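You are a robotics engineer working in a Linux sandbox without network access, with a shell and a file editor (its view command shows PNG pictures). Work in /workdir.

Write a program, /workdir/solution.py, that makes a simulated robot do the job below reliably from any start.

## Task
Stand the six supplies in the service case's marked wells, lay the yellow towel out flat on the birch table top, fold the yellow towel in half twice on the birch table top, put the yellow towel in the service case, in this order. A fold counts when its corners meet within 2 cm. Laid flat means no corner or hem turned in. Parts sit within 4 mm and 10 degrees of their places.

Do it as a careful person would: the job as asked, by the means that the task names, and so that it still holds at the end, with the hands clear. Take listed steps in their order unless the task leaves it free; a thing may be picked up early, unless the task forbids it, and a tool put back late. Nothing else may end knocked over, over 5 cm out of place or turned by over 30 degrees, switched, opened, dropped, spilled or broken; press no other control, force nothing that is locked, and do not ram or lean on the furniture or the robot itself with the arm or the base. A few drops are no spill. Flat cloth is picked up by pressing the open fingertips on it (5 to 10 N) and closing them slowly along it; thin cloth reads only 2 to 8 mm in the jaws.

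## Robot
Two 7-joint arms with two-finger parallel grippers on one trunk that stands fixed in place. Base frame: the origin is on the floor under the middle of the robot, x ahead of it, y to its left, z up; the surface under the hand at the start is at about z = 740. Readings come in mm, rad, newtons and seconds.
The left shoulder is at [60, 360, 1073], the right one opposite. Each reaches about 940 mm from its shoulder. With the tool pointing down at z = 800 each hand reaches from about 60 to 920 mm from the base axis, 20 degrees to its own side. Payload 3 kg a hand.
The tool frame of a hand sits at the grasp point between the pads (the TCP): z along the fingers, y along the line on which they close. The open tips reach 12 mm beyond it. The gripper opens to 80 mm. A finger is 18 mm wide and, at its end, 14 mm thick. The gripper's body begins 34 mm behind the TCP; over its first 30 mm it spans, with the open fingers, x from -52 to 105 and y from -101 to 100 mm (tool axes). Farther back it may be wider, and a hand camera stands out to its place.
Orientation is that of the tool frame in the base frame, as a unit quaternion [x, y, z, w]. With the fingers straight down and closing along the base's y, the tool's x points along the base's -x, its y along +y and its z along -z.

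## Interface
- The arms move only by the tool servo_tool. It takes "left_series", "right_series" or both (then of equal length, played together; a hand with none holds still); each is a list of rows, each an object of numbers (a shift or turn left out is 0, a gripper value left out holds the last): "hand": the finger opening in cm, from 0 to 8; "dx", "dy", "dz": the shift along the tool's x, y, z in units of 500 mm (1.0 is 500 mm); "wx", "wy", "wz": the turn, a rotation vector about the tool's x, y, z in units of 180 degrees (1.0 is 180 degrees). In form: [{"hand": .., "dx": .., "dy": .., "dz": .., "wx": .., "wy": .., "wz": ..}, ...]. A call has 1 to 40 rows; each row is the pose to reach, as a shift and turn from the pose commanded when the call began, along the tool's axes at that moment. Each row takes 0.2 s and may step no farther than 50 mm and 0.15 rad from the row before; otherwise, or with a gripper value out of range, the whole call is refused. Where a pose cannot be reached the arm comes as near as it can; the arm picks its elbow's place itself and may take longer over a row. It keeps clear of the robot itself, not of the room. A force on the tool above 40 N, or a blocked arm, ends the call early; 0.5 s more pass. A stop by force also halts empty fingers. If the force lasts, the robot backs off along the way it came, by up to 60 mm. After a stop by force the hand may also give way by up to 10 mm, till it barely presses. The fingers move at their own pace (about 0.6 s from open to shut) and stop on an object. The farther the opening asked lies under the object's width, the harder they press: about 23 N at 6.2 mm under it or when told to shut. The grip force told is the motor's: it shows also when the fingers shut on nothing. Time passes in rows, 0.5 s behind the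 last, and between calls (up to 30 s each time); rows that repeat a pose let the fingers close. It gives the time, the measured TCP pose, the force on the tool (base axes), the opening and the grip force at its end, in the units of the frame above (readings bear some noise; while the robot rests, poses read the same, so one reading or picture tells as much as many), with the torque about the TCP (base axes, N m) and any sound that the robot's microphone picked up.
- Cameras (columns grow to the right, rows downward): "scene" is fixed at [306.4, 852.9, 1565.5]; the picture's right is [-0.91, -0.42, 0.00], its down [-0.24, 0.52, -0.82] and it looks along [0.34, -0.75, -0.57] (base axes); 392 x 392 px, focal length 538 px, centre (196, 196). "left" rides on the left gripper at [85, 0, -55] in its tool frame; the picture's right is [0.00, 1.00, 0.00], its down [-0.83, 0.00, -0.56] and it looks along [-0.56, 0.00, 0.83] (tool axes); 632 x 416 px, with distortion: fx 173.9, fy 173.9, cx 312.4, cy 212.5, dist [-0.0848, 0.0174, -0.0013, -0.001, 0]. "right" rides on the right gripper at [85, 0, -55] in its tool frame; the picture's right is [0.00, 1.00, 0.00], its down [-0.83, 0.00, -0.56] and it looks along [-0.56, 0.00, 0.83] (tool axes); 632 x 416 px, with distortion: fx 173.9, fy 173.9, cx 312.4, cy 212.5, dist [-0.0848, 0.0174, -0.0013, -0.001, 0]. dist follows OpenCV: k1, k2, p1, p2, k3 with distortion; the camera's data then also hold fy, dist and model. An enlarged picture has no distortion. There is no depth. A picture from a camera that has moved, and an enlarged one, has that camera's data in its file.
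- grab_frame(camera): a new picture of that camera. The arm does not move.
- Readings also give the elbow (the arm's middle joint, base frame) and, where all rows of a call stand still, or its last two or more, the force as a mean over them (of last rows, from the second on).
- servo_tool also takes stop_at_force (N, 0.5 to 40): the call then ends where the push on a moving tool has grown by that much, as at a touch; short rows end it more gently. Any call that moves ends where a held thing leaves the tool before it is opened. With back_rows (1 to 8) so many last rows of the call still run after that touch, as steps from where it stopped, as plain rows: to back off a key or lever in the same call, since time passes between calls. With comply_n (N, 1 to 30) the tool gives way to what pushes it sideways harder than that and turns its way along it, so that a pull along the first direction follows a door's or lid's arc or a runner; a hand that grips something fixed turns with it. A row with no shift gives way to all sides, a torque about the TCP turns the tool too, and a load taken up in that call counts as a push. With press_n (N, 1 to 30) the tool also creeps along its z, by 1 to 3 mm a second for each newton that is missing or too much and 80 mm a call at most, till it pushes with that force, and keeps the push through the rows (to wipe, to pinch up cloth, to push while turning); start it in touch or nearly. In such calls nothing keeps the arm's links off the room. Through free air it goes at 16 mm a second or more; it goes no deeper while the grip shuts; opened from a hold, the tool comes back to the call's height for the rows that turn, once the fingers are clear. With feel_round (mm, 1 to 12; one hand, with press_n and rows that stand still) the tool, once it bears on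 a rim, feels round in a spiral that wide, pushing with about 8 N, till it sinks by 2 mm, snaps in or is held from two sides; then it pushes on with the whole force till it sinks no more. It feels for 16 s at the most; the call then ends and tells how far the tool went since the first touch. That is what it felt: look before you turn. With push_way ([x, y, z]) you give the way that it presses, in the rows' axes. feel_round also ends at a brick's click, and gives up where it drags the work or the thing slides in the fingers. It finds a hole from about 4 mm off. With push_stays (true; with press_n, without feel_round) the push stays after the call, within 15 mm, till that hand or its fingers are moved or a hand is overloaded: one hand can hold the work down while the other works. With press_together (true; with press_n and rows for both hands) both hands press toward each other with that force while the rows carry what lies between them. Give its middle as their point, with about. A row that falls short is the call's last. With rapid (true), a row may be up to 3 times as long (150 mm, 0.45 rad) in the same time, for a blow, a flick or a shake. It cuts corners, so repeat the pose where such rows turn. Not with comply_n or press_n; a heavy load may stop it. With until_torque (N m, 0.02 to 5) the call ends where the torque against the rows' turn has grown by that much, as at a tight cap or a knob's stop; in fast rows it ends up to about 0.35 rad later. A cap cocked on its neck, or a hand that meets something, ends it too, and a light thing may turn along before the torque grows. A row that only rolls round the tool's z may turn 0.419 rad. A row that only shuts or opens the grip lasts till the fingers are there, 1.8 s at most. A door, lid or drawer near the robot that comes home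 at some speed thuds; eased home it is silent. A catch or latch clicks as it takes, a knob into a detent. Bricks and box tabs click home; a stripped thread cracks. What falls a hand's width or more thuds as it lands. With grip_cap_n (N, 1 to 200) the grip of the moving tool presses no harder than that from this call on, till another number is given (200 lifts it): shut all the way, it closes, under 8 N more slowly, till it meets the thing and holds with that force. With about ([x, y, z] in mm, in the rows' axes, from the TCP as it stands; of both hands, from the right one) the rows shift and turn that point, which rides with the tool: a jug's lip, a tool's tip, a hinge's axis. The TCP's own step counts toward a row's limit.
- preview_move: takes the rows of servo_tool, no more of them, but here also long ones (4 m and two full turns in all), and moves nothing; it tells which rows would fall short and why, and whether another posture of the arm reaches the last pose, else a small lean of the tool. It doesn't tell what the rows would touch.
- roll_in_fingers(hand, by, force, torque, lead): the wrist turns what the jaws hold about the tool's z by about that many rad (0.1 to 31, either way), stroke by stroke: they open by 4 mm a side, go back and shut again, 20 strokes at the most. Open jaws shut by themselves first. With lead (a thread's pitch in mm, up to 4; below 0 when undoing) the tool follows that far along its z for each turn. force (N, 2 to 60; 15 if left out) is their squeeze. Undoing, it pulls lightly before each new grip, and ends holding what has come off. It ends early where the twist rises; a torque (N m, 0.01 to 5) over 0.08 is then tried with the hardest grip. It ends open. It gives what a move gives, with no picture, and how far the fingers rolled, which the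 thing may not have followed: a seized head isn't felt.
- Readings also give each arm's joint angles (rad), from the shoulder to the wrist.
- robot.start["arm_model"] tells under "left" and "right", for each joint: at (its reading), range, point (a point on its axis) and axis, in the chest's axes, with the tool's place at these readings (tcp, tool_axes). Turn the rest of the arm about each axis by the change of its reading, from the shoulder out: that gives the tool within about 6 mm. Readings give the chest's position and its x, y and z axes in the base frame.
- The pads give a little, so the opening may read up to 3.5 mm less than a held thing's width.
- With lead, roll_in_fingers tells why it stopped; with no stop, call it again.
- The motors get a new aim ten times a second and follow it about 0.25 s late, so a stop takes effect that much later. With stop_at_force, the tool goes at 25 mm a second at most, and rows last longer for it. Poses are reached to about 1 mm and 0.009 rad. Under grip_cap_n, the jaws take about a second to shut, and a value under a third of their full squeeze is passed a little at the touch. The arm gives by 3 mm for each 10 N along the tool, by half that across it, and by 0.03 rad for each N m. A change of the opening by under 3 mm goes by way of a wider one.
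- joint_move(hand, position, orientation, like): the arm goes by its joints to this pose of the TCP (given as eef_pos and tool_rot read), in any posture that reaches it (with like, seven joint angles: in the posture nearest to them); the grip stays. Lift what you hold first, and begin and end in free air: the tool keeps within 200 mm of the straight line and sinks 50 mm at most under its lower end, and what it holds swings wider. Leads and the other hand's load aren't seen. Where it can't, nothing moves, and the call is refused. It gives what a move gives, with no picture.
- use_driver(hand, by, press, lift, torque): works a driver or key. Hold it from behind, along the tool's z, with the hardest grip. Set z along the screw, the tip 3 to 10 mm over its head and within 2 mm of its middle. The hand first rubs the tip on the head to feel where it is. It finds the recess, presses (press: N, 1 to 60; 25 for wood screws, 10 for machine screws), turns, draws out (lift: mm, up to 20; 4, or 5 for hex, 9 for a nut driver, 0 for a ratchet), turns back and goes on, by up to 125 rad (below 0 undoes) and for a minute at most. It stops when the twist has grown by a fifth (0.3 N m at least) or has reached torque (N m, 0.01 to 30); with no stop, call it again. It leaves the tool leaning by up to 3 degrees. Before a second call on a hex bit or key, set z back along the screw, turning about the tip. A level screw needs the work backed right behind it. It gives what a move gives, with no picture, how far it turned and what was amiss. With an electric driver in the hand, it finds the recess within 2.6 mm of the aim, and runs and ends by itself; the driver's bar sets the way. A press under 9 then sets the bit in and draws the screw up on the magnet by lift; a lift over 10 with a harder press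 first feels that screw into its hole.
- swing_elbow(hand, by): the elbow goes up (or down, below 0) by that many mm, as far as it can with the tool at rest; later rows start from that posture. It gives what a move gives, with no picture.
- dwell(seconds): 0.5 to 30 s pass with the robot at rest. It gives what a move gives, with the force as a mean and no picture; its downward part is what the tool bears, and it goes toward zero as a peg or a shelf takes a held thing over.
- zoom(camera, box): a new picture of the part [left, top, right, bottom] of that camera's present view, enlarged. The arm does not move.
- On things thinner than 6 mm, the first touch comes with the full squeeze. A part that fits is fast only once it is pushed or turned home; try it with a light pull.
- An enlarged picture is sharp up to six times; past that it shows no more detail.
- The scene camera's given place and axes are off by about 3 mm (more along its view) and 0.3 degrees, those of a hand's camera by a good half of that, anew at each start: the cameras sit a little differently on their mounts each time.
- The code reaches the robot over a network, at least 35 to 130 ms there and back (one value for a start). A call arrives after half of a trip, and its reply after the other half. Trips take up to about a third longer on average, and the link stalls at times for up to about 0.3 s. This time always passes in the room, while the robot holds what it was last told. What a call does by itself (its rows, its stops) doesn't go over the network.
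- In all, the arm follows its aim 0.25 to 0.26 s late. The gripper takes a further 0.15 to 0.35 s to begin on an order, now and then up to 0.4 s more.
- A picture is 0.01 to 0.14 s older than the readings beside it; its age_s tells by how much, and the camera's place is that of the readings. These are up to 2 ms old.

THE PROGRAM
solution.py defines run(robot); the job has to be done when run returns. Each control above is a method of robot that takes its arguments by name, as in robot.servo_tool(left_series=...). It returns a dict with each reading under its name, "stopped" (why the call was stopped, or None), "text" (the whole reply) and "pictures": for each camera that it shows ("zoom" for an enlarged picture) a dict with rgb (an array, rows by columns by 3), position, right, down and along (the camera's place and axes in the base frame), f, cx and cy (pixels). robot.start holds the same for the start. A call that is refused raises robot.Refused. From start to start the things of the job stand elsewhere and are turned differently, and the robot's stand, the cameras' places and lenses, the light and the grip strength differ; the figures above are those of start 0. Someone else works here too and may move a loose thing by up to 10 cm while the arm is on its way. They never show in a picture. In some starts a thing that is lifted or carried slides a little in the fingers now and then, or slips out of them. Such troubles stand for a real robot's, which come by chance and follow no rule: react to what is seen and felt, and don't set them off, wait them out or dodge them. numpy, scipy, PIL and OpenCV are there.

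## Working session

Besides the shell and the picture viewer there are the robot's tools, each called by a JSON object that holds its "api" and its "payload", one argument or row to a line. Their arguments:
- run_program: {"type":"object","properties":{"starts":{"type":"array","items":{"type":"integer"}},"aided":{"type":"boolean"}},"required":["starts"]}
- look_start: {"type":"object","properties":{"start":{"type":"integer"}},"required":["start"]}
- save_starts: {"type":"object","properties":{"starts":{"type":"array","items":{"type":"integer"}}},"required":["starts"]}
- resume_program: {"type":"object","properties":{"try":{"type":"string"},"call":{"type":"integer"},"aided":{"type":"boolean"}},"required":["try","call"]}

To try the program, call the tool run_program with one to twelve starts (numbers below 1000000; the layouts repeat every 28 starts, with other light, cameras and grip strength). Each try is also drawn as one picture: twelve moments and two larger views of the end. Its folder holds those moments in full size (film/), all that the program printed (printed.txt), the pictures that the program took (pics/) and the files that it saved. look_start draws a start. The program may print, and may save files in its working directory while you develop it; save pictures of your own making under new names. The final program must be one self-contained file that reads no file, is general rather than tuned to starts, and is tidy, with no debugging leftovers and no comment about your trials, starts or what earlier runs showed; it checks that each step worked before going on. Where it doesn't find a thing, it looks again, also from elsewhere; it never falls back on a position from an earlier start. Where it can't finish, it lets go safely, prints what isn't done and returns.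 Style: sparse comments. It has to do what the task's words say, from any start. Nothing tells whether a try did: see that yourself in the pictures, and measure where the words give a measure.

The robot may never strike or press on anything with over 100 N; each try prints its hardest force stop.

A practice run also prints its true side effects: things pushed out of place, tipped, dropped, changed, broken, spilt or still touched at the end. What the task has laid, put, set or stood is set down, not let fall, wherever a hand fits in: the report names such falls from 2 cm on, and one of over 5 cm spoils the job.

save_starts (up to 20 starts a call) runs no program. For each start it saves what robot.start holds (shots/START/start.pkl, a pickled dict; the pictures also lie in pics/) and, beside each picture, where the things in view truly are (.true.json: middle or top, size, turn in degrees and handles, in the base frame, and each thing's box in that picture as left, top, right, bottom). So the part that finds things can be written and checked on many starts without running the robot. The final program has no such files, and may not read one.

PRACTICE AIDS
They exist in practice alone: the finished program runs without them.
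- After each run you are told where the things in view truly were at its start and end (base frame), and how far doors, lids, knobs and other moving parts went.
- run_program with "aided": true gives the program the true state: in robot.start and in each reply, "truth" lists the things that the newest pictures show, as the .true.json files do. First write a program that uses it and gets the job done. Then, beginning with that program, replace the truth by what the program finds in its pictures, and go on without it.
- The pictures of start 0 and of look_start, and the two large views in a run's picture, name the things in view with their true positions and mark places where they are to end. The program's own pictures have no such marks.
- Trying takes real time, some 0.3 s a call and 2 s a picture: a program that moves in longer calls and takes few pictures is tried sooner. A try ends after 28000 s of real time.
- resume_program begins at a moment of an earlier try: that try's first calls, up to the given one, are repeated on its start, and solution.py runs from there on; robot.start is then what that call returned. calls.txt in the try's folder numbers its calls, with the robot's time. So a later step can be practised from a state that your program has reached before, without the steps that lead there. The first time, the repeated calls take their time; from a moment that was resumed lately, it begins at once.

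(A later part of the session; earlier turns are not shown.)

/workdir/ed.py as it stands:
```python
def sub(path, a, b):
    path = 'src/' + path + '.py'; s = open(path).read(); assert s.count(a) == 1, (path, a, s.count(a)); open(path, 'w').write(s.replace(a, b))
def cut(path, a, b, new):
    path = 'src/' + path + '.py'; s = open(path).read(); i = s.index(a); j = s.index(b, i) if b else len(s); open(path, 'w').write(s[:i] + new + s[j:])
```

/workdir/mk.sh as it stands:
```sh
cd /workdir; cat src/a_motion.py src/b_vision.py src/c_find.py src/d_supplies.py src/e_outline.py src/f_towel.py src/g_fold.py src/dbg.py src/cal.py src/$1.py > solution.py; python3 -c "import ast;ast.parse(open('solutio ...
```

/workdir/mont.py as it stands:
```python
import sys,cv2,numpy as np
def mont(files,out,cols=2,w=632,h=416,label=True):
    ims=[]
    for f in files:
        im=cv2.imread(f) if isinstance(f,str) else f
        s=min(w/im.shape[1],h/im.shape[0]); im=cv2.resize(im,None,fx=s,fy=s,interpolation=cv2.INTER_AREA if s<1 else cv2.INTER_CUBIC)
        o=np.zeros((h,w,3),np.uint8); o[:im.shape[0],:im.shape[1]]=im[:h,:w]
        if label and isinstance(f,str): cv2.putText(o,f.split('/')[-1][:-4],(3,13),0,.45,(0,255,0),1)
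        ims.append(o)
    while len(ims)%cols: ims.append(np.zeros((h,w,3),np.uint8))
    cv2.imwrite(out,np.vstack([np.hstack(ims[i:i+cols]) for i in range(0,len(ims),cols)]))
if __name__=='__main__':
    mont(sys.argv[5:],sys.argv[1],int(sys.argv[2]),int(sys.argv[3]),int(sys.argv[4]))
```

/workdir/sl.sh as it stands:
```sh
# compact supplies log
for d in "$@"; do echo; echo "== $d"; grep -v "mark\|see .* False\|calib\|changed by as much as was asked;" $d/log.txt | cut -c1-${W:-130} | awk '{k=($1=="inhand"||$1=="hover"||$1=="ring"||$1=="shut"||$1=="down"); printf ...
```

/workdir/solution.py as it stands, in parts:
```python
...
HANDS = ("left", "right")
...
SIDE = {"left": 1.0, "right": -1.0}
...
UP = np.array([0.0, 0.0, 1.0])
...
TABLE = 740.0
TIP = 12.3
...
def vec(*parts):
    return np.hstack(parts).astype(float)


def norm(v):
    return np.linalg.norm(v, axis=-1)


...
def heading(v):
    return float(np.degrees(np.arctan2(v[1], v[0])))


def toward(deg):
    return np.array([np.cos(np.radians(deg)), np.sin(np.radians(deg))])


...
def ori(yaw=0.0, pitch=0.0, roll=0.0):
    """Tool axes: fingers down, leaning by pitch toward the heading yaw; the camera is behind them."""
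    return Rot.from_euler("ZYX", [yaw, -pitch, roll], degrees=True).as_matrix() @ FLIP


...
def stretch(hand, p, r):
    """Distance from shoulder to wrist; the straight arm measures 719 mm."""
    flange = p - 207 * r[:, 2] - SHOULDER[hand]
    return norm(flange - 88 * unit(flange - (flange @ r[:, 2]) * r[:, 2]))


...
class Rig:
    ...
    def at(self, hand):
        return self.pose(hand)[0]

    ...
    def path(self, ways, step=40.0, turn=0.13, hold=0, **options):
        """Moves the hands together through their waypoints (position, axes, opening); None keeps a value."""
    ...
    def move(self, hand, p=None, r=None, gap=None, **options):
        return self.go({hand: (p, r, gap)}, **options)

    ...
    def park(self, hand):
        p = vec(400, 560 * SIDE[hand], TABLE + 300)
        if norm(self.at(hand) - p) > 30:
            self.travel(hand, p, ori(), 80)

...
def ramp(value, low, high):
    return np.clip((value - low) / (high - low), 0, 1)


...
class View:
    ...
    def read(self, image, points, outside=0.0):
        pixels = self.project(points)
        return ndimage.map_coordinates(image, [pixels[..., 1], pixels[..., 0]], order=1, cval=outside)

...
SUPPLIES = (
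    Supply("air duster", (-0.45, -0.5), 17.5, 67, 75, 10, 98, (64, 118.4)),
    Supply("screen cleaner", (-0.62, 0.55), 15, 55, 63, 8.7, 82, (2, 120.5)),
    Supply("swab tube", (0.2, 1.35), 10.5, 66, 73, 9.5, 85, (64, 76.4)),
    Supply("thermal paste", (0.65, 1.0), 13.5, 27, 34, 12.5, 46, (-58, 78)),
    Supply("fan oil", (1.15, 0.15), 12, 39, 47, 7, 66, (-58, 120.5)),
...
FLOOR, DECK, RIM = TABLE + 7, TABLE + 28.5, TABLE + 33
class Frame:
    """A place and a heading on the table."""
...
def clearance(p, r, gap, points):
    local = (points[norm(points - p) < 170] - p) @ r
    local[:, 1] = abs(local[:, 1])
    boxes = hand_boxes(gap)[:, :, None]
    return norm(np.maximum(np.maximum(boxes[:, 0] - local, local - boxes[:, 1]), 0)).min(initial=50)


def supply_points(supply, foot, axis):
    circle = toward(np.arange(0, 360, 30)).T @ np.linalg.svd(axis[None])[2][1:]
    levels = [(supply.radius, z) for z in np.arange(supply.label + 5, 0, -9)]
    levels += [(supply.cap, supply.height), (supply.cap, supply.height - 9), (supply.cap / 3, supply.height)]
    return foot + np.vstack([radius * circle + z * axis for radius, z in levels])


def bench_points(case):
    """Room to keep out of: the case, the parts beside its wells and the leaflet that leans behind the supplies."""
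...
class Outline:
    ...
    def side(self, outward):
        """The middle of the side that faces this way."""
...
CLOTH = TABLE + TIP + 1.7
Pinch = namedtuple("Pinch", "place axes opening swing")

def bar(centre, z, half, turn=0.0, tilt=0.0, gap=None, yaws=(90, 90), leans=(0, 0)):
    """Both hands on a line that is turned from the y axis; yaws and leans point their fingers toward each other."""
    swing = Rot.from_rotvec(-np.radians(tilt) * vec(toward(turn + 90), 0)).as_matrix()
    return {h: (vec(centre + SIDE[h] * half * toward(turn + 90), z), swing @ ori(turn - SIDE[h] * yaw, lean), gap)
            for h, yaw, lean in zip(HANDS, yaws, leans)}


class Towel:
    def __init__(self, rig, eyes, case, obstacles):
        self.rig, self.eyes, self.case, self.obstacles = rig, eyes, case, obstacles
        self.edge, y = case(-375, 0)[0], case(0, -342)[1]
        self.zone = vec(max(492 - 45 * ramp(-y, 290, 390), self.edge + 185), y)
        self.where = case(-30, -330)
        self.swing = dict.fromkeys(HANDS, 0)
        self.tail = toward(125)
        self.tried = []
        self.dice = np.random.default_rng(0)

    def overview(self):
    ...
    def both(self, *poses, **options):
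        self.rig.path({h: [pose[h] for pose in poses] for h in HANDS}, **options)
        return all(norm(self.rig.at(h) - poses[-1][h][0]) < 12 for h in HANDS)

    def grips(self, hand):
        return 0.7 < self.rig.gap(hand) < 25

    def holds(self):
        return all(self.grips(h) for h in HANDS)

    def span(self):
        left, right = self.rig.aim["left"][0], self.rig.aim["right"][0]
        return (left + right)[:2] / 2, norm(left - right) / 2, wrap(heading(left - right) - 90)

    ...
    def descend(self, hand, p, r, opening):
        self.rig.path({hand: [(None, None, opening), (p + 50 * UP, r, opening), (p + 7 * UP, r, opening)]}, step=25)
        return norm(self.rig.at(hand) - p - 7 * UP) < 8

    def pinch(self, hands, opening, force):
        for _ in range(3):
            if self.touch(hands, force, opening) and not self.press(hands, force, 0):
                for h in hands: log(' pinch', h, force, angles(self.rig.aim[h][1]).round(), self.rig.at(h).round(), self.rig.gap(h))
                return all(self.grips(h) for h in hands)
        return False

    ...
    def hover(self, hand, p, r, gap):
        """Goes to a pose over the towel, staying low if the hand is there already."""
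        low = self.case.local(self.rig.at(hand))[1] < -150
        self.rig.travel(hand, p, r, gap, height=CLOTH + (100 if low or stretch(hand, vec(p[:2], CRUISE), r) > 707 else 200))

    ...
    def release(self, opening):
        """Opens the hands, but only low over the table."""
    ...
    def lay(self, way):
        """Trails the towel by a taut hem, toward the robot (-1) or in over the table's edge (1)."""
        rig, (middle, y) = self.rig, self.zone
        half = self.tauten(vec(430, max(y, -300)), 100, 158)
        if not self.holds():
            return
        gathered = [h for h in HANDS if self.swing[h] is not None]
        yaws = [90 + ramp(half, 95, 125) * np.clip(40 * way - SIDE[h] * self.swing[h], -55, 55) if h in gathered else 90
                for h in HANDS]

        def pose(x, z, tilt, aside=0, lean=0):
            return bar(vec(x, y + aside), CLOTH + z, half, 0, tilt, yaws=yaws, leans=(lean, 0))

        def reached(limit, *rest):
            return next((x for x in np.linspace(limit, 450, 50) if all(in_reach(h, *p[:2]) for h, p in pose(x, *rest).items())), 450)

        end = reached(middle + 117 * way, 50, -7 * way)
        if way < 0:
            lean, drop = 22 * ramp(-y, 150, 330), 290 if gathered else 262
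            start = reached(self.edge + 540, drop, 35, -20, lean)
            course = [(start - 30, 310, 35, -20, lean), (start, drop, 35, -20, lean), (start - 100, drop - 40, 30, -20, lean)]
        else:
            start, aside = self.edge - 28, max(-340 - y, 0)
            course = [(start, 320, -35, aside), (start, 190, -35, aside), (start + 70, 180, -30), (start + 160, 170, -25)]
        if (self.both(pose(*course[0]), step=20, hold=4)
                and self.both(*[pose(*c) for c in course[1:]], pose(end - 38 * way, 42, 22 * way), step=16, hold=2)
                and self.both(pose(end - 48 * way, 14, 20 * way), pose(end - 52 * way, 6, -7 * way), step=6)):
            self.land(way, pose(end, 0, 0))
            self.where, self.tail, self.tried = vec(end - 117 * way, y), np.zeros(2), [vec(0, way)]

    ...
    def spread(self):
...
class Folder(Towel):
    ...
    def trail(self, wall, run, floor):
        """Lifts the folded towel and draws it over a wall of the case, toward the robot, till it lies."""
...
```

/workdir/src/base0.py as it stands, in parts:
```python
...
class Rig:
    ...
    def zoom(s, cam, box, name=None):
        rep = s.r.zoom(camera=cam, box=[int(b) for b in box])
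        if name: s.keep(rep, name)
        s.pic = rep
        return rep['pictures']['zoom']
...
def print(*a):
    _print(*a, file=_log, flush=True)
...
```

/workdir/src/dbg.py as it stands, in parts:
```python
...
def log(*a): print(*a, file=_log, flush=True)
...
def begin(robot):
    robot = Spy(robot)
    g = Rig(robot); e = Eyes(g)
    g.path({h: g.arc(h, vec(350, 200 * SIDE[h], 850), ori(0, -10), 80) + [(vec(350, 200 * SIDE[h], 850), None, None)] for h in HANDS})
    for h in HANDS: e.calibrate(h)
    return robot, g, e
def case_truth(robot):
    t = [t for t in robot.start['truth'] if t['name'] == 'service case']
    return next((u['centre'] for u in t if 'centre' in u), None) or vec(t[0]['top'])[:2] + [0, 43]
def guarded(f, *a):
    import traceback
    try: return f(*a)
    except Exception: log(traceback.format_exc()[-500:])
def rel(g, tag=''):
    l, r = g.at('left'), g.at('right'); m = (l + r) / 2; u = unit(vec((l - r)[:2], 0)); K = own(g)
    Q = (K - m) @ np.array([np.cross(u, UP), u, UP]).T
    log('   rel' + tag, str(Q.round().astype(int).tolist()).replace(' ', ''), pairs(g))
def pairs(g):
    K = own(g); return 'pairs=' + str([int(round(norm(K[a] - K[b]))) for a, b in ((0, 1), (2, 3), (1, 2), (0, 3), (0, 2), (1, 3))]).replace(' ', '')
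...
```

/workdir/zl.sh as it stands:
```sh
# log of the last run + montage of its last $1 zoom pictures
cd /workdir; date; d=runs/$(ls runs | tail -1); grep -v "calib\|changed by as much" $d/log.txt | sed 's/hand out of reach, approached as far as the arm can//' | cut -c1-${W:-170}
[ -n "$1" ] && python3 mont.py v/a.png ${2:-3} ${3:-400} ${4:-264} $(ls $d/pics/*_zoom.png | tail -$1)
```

{"api": "run_program", "payload": {
  "starts": [1],
  "aided": true
}}

```text
start 1: the program ran to its end; ended at 91 s after 34 calls; force stops 0; side effects: none; picture: runs/082_start1/film.png
truly, at the start (base frame, mm): air duster can middle [819.0, 12.0, 789.0], turned -53.0 degrees; screen cleaner bottle middle [790.0, -180.0, 781.0], turned 74.0 degrees; foam swab tube middle [765.0, 86.0, 782.0], turned -42.0 degrees; thermal paste jar middle [769.0, -75.0, 763.0], turned 136.0 degrees; fan oil bottle middle [810.0, -236.0, 773.0], turned -70.0 degrees; solder coil tube middle [829.0, -76.0, 776.0], turned -100.0 degrees; yellow towel middle [598.0, -334.0, 763.0], its own corners [[678.0, -277.0, 741.0], [652.0, -369.0, 741.0], [542.0, -382.0, 756.0], [547.0, -207.0, 741.0]], 22% lying open; birch table top top [661.0, -135.0, 740.0], turned 90.0 degrees; service case top [621.0, -103.0, 747.0], turned 90.0 degrees; service case middle [621.0, -60.0, 756.0], turned -90.0 degrees; amplifier knob middle [571.0, 155.0, 749.0], turned -65.0 degrees; amplifier knob middle [627.0, 155.0, 749.0], turned -110.0 degrees; fuse cap middle [683.0, 155.0, 753.0], turned -90.0 degrees; amplifier knob middle [571.0, 215.0, 749.0], turned -130.0 degrees; tube shield middle [739.0, 155.0, 771.0], turned -90.0 degrees; amplifier knob middle [627.0, 215.0, 749.0], turned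 -30.0 degrees
truly, at the end (base frame, mm): air duster can middle [819.0, 12.0, 789.0], turned -53.0 degrees; screen cleaner bottle middle [790.0, -180.0, 781.0], turned 74.0 degrees; foam swab tube middle [765.0, 86.0, 782.0], turned -42.0 degrees; thermal paste jar middle [769.0, -75.0, 763.0], turned 136.0 degrees; fan oil bottle middle [810.0, -236.0, 773.0], turned -70.0 degrees; solder coil tube middle [829.0, -76.0, 776.0], turned -100.0 degrees; yellow towel middle [598.0, -334.0, 763.0], its own corners [[678.0, -277.0, 741.0], [652.0, -369.0, 741.0], [542.0, -382.0, 756.0], [547.0, -207.0, 741.0]], 22% lying open; birch table top top [661.0, -135.0, 740.0], turned 90.0 degrees; service case top [621.0, -103.0, 747.0], turned 90.0 degrees; blue t-shirt middle [506.0, -754.0, 781.0], its own corners (two of the hem, then the upper outer ends) [[370.0, -710.0, 742.0], [506.0, -736.0, 741.0], [420.0, -830.0, 743.0], [436.0, -675.0, 741.0]], the middle of its top edge [645.0, -762.0, 749.0], 13% lying open; service case middle [621.0, -60.0, 756.0], turned -90.0 degrees
```

```bash
cd /workdir && sh zl.sh
```

```text
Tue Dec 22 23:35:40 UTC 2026
146 1
land True [ 531.  -256.   869.7] [ 531.8 -546.2  871. ]
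146 -1
land True [ 329.1 -255.7  834.9] [ 330.3 -549.1  833. ]
100 1
   [20] left : row 2 (row 2: the arm would meet the other arm; short by 10.0 mm and 0.0 rad)
land True [ 459.9 -301.9  871. ] [ 469.1 -501.6  870.4]
100 -1
   [24] left : row 1 (row 1: the arm would meet the other arm; short by 22.0 mm and 0.017 rad)
120 1
land True [ 498.3 -282.4  869.3] [ 497.2 -523.1  869.4]
120 -1
   [34] right : row 3 (row 3: the arm would meet the robot's body; short by 28.0 mm and 0.0 rad)
land False [ 329.8 -281.8  832.2] [ 346.2 -521.6  809.5]
```

```bash
cd /workdir && python3 - <<'EOF'
from ed import *
F='f_towel'
sub(F,"case(0, -342)[1]","case(0, -338)[1]")
sub(F,"max(y, -300)), 100, 158)","max(y, -300)), 108, 158)")
sub(F,'''        def pose(x, z, tilt, aside=0, lean=0):
            return bar(vec(x, y + aside),''','''        def pose(x, z, tilt, aside=0, lean=6 * ramp(-y * way, 300, 380)):
            return bar(vec(x, y + aside + 0.7 * max(146 - half, 0)),''')
sub(F,"aside = self.edge - 28, max(-340 - y, 0)","aside = self.edge - 28, max(-340 - y, 0)")
EOF
cat > src/g_fold.py <<'EOF'
class Folder(Towel):
    def straddle(self, poses):
        """Brings the open hands down to their poses, one after the other."""
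        for hand in HANDS[::-1]:
            p, r, gap = poses[hand]
            if norm(self.rig.at(hand) - p) > 70:
                self.hover(hand, p + 60 * UP + 25 * r[:, 0], r, gap)
                self.rig.move(hand, p + 45 * UP, r, gap)
            self.rig.move(hand, p, r, gap, step=20)
        return all(norm(self.rig.at(h) - poses[h][0]) < 5 for h in HANDS)

    def comb(self, end, lean):
        """Lifts the ridge and draws the hanging halves in over the table's edge, so that their hems trail."""
        centre, half, turn = self.span()
        y, leans = min(self.case(0, 10)[1], 0), (lean, lean)

        def pose(x, z, tilt=0):
            return bar(vec(self.edge + x, y), CLOTH + z, half, 0, tilt, leans=leans)

        log(' grip', [self.rig.gap(h) for h in HANDS]); rel(self.rig)
        self.where = vec(self.edge + end - 55, y)
        return (self.holds() and self.both(bar(centre, CLOTH + 190, half, turn, leans=leans), step=20)
                and self.both(bar(vec(self.edge + 150, centre[1]), CLOTH + 190, half, leans=leans), pose(150, 190),
                              pose(-36, 180, -28), step=25, hold=5)
                and not rel(self.rig, ' hang')
                and self.both(pose(-36, 76, -28), pose(74, 36, -15), pose(end, 6), step=12) and self.holds()
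                and not rel(self.rig, ' land'))

    def halve(self, outline):
        """Pinches up both ends of the middle line and lets the halves hang from it."""
        rig, sides = self.rig, {h: outline.side(vec(0, SIDE[h])) for h in HANDS}
        if not self.straddle({h: (vec(s.tip + 16 * s.inward, CLOTH + 6), ori(heading(s.inward)), 48) for h, s in sides.items()}):
            return False
        for force in (6, 7, 9):
            empty = [h for h in HANDS if not self.grips(h)]
            if empty and all(self.descend(h, vec(rig.aim[h][0][:2], CLOTH), rig.aim[h][1], 48) for h in empty if force > 6):
                self.pinch(empty, 48, force)
        if not self.comb(195, 0):
            return False
        return self.both(*[{h: (rig.aim[h][0] + by, None, 30) for h in HANDS}
                           for by in ((0, 0, 0), (0, 0, 0), (42, 0, 3), (42, 0, 60))], step=10)

    def quarter(self, outline):
        """Pinches up the spine, where the layers are one, and nips the ridge along to the hems."""
        rig, spine, hems = self.rig, outline.side(vec(1, 0)).tip, outline.side(vec(-1, 0)).tip
        line, width = heading(spine - hems), norm(spine - hems)
        r = ori(line)
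        nips = [vec(spine - inset * toward(line), CLOTH + 2.5) for inset in np.linspace(9, width - 12, 6)]
        rig.park("left")
        self.hover("right", nips[0] + 50 * UP, r, 48)
        if not any(self.descend("right", nips[0], r, 48) and self.pinch(["right"], 48, force) for force in (6, 8)):
            return False
        rig.path({"right": [(p, r, gap) for a, b in zip(nips, nips[1:])
                            for p, gap in [(a + 3 * UP, 44)] * 2 + [(b + 3 * UP, 44)] + [(b, 44)] * 2 + [(b, 10)] * 4]}, step=15)
        middle = (spine + hems) / 2 + 2 * toward(line)
        if not self.straddle(bar(middle, CLOTH + 3, max(width / 2 - 10, 66), line - 90, gap=40, leans=(7, 7))):
            return False
        rig.go({h: (None, None, 0) for h in HANDS})
        return self.comb(170, 7)

    def take_folded(self, outline, height):
        """The far fingers push the last fold upright; both hands nip it, then slide down to a full hold in turn."""
        rig, spine = self.rig, outline.side(vec(1, 0))

        def roll(inset, z, tilt, gap, leans=(9, 13)):
            inset, z = vec(inset, z) + gap / 2 * toward(tilt) + TIP * toward(tilt + 90)
            return bar(spine.tip + inset * spine.inward, TABLE + z, 66, heading(-spine.inward), -tilt, gap, leans=leans)

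        push = [(5, 4.5, 8), (9, 14, 10), (14, 25, 15), (22, height - 4, 20), (30, height, 20)]
        if not (self.straddle(roll(-6, 4.5, 8, 80)) and self.both(*[roll(*point, 80) for point in push], step=4)):
            return False
        self.both(*[roll(34, height, 20, gap) for gap in range(75, -1, -5)], step=4, hold=3)
        log(' nip', [rig.gap(h) for h in HANDS]); rel(rig); closeup(rig)
        if not (self.holds() and self.both(roll(46, height + 4, 0, 0), step=4)):
            return False
        for hand in HANDS[::-1]:
            steps = [(height + 4, 24, (9, 13))] * 3 + [(22, 24, BAY_LEANS)] + [(22, 4, BAY_LEANS)] * 3
            rig.path({hand: [roll(48 - gap / 2, z, 0, gap, leans)[hand] for z, gap, leans in steps]}, step=4)
            rig.move(hand, gap=0)
        log(' grip', [rig.gap(h) for h in HANDS]); rel(rig); closeup(rig)
        return self.holds()

    def trail_in(self):
        """Draws the folded towel in over the case's far wall till it lies in the bay."""
        centre, half, turn = self.span()

        def pose(x, z, tilt):
            return bar(self.case(x, -48), FLOOR + z, half, self.case.yaw, tilt, yaws=(80, 90), leans=BAY_LEANS)

        self.where = self.case(0, -43)
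        return (self.both(bar(centre, CLOTH + 215, half, turn, leans=BAY_LEANS), step=20)
                and self.both(pose(-200, 222, 10), pose(135, 222, 30), step=20, hold=5)
                and not rel(self.rig, ' hang')
                and self.both(pose(135, 167, 30), pose(90, 132, 30), pose(20, 80, 25), pose(-43, 42, 15), pose(-65, 24, 12), step=12)
                and not rel(self.rig, ' land')
                and self.holds())


EOF
python3 - <<'EOF'
from ed import *
sub('f_towel','Pinch = namedtuple','BAY_LEANS = (-4, 26)\nPinch = namedtuple')
EOF
cat >> src/dbg.py <<'EOF'
def closeup(g, hands=('right',)):
    for h in hands: g.robot.zoom(camera=h, box=[212, 195, 412, 330])
EOF
cat > src/e11.py <<'EOF'
ROUNDS = 7
def run(robot):
    robot, g, e = begin(robot)
    case = Frame(case_truth(robot), 0)
    T = Folder(g, e, case, bench_points(case))
    def go():
        o = T.spread()
        if not o: return
        log('halve', T.halve(o)); T.release(30); o = T.overview(); log(pairs(g))
        log('quarter', T.quarter(o)); T.release(24); o = T.overview(); log(pairs(g))
    guarded(go)
EOF
sh mk.sh e11; python3 - <<'EOF'
import numpy as np
exec(open('/workdir/solution.py').read().split('import time, pickle')[0])
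case=Frame((621,0),0); pts=np.vstack([bench_points(case)]+[supply_points(s, vec(case(s.well), FLOOR), UP) for s in SUPPLIES])
W=np.array([(135,222,30),(135, 167, 30),(90, 132, 30),(20, 80, 25),(-43, 42, 15),(-65, 24, 12)],float)
for a,b in zip(W,W[1:]):
    out=[]
    for t in np.linspace(0,1,5):
        x,z,tilt=a+t*(b-a); P=bar(case(x,-48),FLOOR+z,66,0,tilt,yaws=(80,90),leans=BAY_LEANS)
        out.append([round(clearance(p,r,20,pts)) for p,r,_ in P.values()])
    print(out)
for cx,cy in ((621,-60),(621,240),(671,90),(671,-60),(671,240)):
    case=Frame((cx,cy),0)
    print(cx,cy,[[round(stretch(h,p,r)) for h,(p,r,_) in bar(case(x,-48),FLOOR+z,66,0,tilt,yaws=(80,90),leans=BAY_LEANS).items()] for x,z,tilt in W])
EOF
```

```text
[[50, 50], [50, 50], [50, 50], [50, 50], [50, 50]]
[[50, 50], [50, 50], [50, 50], [50, 50], [50, 50]]
[[50, 50], [44, 50], [40, 50], [34, 41], [29, 30]]
[[29, 30], [27, 25], [23, 24], [17, 24], [13, 21]]
[[13, 21], [11, 18], [7, 12], [6, 6], [3, 2]]
621 -60 [[646, 535], [644, 537], [609, 497], [568, 448], [547, 416], [540, 407]]
621 240 [[530, 652], [529, 654], [487, 621], [438, 581], [409, 555], [400, 548]]
671 90 [[619, 626], [618, 627], [579, 590], [532, 543], [505, 513], [497, 504]]
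671 -60 [[687, 585], [686, 586], [650, 545], [608, 495], [585, 463], [578, 453]]
671 240 [[579, 694], [578, 696], [536, 662], [486, 620], [456, 592], [447, 584]]
```

```bash
cd /workdir && python3 - <<'EOF'
from ed import *
sub('g_fold','pose(-43, 42, 15), pose(-65, 24, 12)','pose(-41, 42, 15), pose(-63, 25, 10)')
EOF
sh sl.sh runs/041_start* | grep -i "swab\|solder\|==\|\[[0-9]*\] st\|^ |" | cut -c1-330
```

```text
== runs/041_start0
  see swab tube find_standing 0.88 ([1.2, 1.3], np.float64(740.0), array([0., 0., 1.]))
  see solder tube find_standing 0.84 ([0.7, 0.5], np.float64(740.0), array([0., 0., 1.]))
swab tube left [ 0.  0. 73.] [-10.   8.   0.] [70.  8.  0.] [735. 165. 747.] | hover 0.91 [1.1, 0.6] | |-1.3 -0.4 -30.7 t1 | ring 0.99 [0.2 1.1] [ 0.1 -0.3] |-1.1 -0.4 -30.0 t1 |dn None19.8t=134.1p=[735.3,165.9, |dn {'press_n':5}19.7t=135.7p=[735.8,
  see swab tube find_standing 0.87 ([0.6, 1.1], np.float64(740.0), array([0., 0., 1.]))
  see solder tube find_standing 0.88 ([0.5, -0.4], np.float64(740.0), array([0., 0., 1.]))
swab tube left [ 0.  0. 73.] [-40.   8.  -0.] [70.  8.  0.] [735. 167. 747.] | hover 0.9 [1.4, 0.8] | |-0.3 -1.5 -29.4 t2 | ring 0.99 [-0.4 -0.9] [ 0.1 -0.2] |-0.6 -1.2 -30.0 t2 |dn None-0.7t=225.8p=[734.4,166.3,
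solder tube left [ 0.  0. 60.] [160. -34.   0.] [-100.  -34.    0.] [673. 165. 747.] | hover 0.59 [0.1, 0.4] | |-1.1 0.3 -24.5 t1 | ring 0.84 [0.6 1.7] [0.9 0.4] |-0.4 0.0 -24.8 t1 |dn None20.2t=330.7p=[674.1,166.4, |dn {'press_n':5}14.4t=332.3p=[673.7,
== runs/041_start1
  see swab tube find_standing 0.86 ([-0.1, 1.4], np.float64(740.0), array([0., 0., 1.]))
  see solder tube find_standing 0.74 ([1.0, 0.6], np.float64(740.0), array([0., 0., 1.]))
swab tube left [ 0.  0. 73.] [-40.  -0.   0.] [-70.  -0.   0.] [686.  16. 747.] | hover 0.86 [-0.1, 0.1] | |-0.1 0.1 -29.8 t1 | ring 0.88 [-0.4  0.4] [0.3 0.2] |-0.1 -0.1 -30.3 t1 |dn None-0.3t=221.7p=[684.3,15.9,
  see solder tube find_standing 0.62 ([2.5, -0.2], np.float64(740.0), array([0., 0., 1.]))
solder tube right [ 0.  0. 60.] [20. 16. -0.] [60. 16.  0.] [623.  17. 747.] | hover 0.87 [1.6, 1.0] | |-1.8 -0.2 -24.1 t0 | ring 0.98 [ 0.6 -0.7] [0.8 0.1] |-1.4 0.0 -23.8 t0 |dn None0.3t=464.7p=[624.1,17.0,
== runs/041_start10
  see swab tube find_standing 0.85 ([0.6, 1.3], np.float64(740.0), array([0., 0., 1.]))
  see solder tube find_standing 0.66 ([1.1, -0.3], np.float64(740.0), array([0., 0., 1.]))
swab tube left [ 0.  0. 73.] [-30.  -0.   0.] [-70.  -0.   0.] [685. 267. 747.] | hover 0.87 [0.0, 0.6] | |-0.5 -0.7 -30.2 t2 | ring 0.79 [ 0.2 -0.6] [ 0.2 -0.2] |0.7 -0.6 -30.5 t2 |dn None0.1t=106.4p=[684.9,266.0,
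   [90] stopped in row 1 (right hand): the held thing left the tool; the commanded pose is now the measured one
  see solder tube find_standing 0.63 ([2.2, 1.6], np.float64(740.0), array([0., 0., 1.]))
solder tube left [ 0.  0. 60.] [-30.   8.   0.] [60.  8.  0.] [623. 267. 747.] | hover 0.88 [0.6, 0.3] | |-0.4 -0.9 -24.9 t1 | ring 0.98 [-0.4  0.4] [-0.3  0.5] |-0.7 -0.3 -25.1 t0 |dn None1.1t=264.9p=[622.7,267.0,
== runs/041_start3
  see swab tube find_standing 0.83 ([-0.4, 0.4], np.float64(740.0), array([0., 0., 1.]))
  see solder tube find_standing 0.77 ([1.7, 0.7], np.float64(740.0), array([0., 0., 1.]))
swab tube left [ 0.  0. 73.] [-30.  -0.   0.] [-70.  -0.   0.] [685. 267. 747.] | hover 0.88 [-0.1, -0.1] | |-0.6 0.4 -29.4 t0 | ring 0.75 [ 0.  -0.9] [ 0.5 -0.4] |-0.8 -0.0 -29.7 t0 |dn None-0.5t=100.6p=[684.8,265.7,
   [89] stopped in row 10 (left hand): the held thing left the tool; the commanded pose is now the measured one
  see solder tube find_standing 0.47 ([3.9, 1.3], np.float64(740.0), array([0., 0., 1.]))
  see solder tube find_fallen 0.54 ([2.1, 1.3], np.float64(741.0), array([-0.04, -0.  ,  1.  ]))
  see solder tube find_standing 0.79 ([1.9, 0.6], np.float64(740.0), array([0., 0., 1.]))
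solder tube left [ 0.  0. 60.] [-60.  -8.   0.] [-110.   -8.    0.] [623. 267. 747.] | hover 0.86 [1.4, 0.2] | |-0.1 0.2 -23.8 t1 | ring 0.99 [ 0.2 -0.9] [ 0.7 -0.5] |-0.4 0.1 -26.1 t1 |dn None1.9t=208.0p=[624.0,265.8,
== runs/041_start5
  see swab tube find_standing 0.82 ([0.4, 2.4], np.float64(740.0), array([0., 0., 1.]))
  see solder tube find_standing 0.84 ([0.0, 0.3], np.float64(740.0), array([0., 0., 1.]))
swab tube left [ 0.  0. 73.] [-40.  -0.   0.] [-70.  -0.   0.] [684. 215. 747.] | hover 0.88 [0.6, 1.4] | |0.2 0.1 -30.3 t1 | ring 0.8 [1.3 2.4] [0.3 0.9] |0.2 -0.2 -31.1 t1 |dn None0.4t=133.8p=[686.3,216.5,
solder tube right [ 0.  0. 60.] [50. 16.  0.] [80. 16. -0.] [623. 218. 747.] | hover 0.91 [-0.1, 0.4] | |0.0 0.1 -23.7 t0 | ring 0.98 [-0.9 -3.4] [-0.6 -2. ] |0.5 0.2 -23.7 t1 |dn None-0.3t=223.7p=[622.0,214.6,
== runs/041_start7
  see swab tube find_standing 0.87 ([-0.2, -0.5], np.float64(740.0), array([0., 0., 1.]))
  see solder tube find_standing 0.85 ([0.7, 0.1], np.float64(740.0), array([0., 0., 1.]))
swab tube right [ 0.  0. 73.] [30. 16.  0.] [80. 16. -0.] [685.  16. 747.] | hover 0.92 [0.8, 0.5] | |-0.7 -0.3 -28.9 t1 | ring 0.99 [0.2 0.2] [ 0.6 -0.3] |-1.3 0.1 -29.3 t1 |dn None18.4t=110.5p=[685.5,15.1, |dn {'press_n':5}18.3t=112.1p=[685.7,
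  see swab tube find_standing 0.88 ([-0.4, 0.2], np.float64(740.0), array([0., 0., 1.]))
  see solder tube find_standing 0.85 ([0.4, -0.1], np.float64(740.0), array([0., 0., 1.]))
swab tube right [ 0.  0. 73.] [30.  8.  0.] [70.  8.  0.] [685.  16. 747.] | hover 0.91 [0.5, 1.1] | |-0.9 -0.3 -30.5 t0 | ring 0.99 [0. 0.] [ 0.5 -0.3] |-1.0 0.4 -31.2 t1 |dn None19.2t=189.1p=[684.9,15.5, |dn {'press_n':5}9.5t=190.7p=[684.7,
solder tube left [ 0.  0. 60.] [-40.  24.   0.] [70. 24.  0.] [623.  16. 747.] | hover 0.9 [0.6, -0.6] | |-0.6 -0.1 -24.0 t0 | ring 0.98 [-0.6  0.7] [-0.4  0.1] |-0.8 -0.4 -23.6 t1 |dn None0.1t=308.3p=[623.3,16.8,
```

```bash
cd /workdir && cat mk.sh ed.py && wc -l src/*.py
```

```text
cd /workdir; cat src/a_motion.py src/b_vision.py src/c_find.py src/d_supplies.py src/e_outline.py src/f_towel.py src/g_fold.py src/dbg.py src/cal.py src/$1.py > solution.py; python3 -c "import ast;ast.parse(open('solution.py').read())"
def sub(path, a, b):
    path = 'src/' + path + '.py'; s = open(path).read(); assert s.count(a) == 1, (path, a, s.count(a)); open(path, 'w').write(s.replace(a, b))
def cut(path, a, b, new):
    path = 'src/' + path + '.py'; s = open(path).read(); i = s.index(a); j = s.index(b, i) if b else len(s); open(path, 'w').write(s[:i] + new + s[j:])
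  211 src/a_motion.py
  127 src/b_vision.py
   74 src/base0.py
  156 src/c_find.py
    1 src/cal.py
  301 src/d_supplies.py
   92 src/dbg.py
   10 src/e0.py
   35 src/e1.py
    6 src/e10.py
   11 src/e11.py
   15 src/e12.py
   19 src/e13.py
   21 src/e14.py
   19 src/e15.py
   25 src/e16.py
   15 src/e17.py
   20 src/e18.py
   18 src/e19.py
   26 src/e2.py
   36 src/e3.py
   19 src/e4.py
   13 src/e5.py
   34 src/e6.py
   16 src/e7.py
   14 src/e8.py
   20 src/e9.py
   85 src/e_outline.py
  329 src/f_towel.py
   98 src/g_fold.py
 1866 total
```

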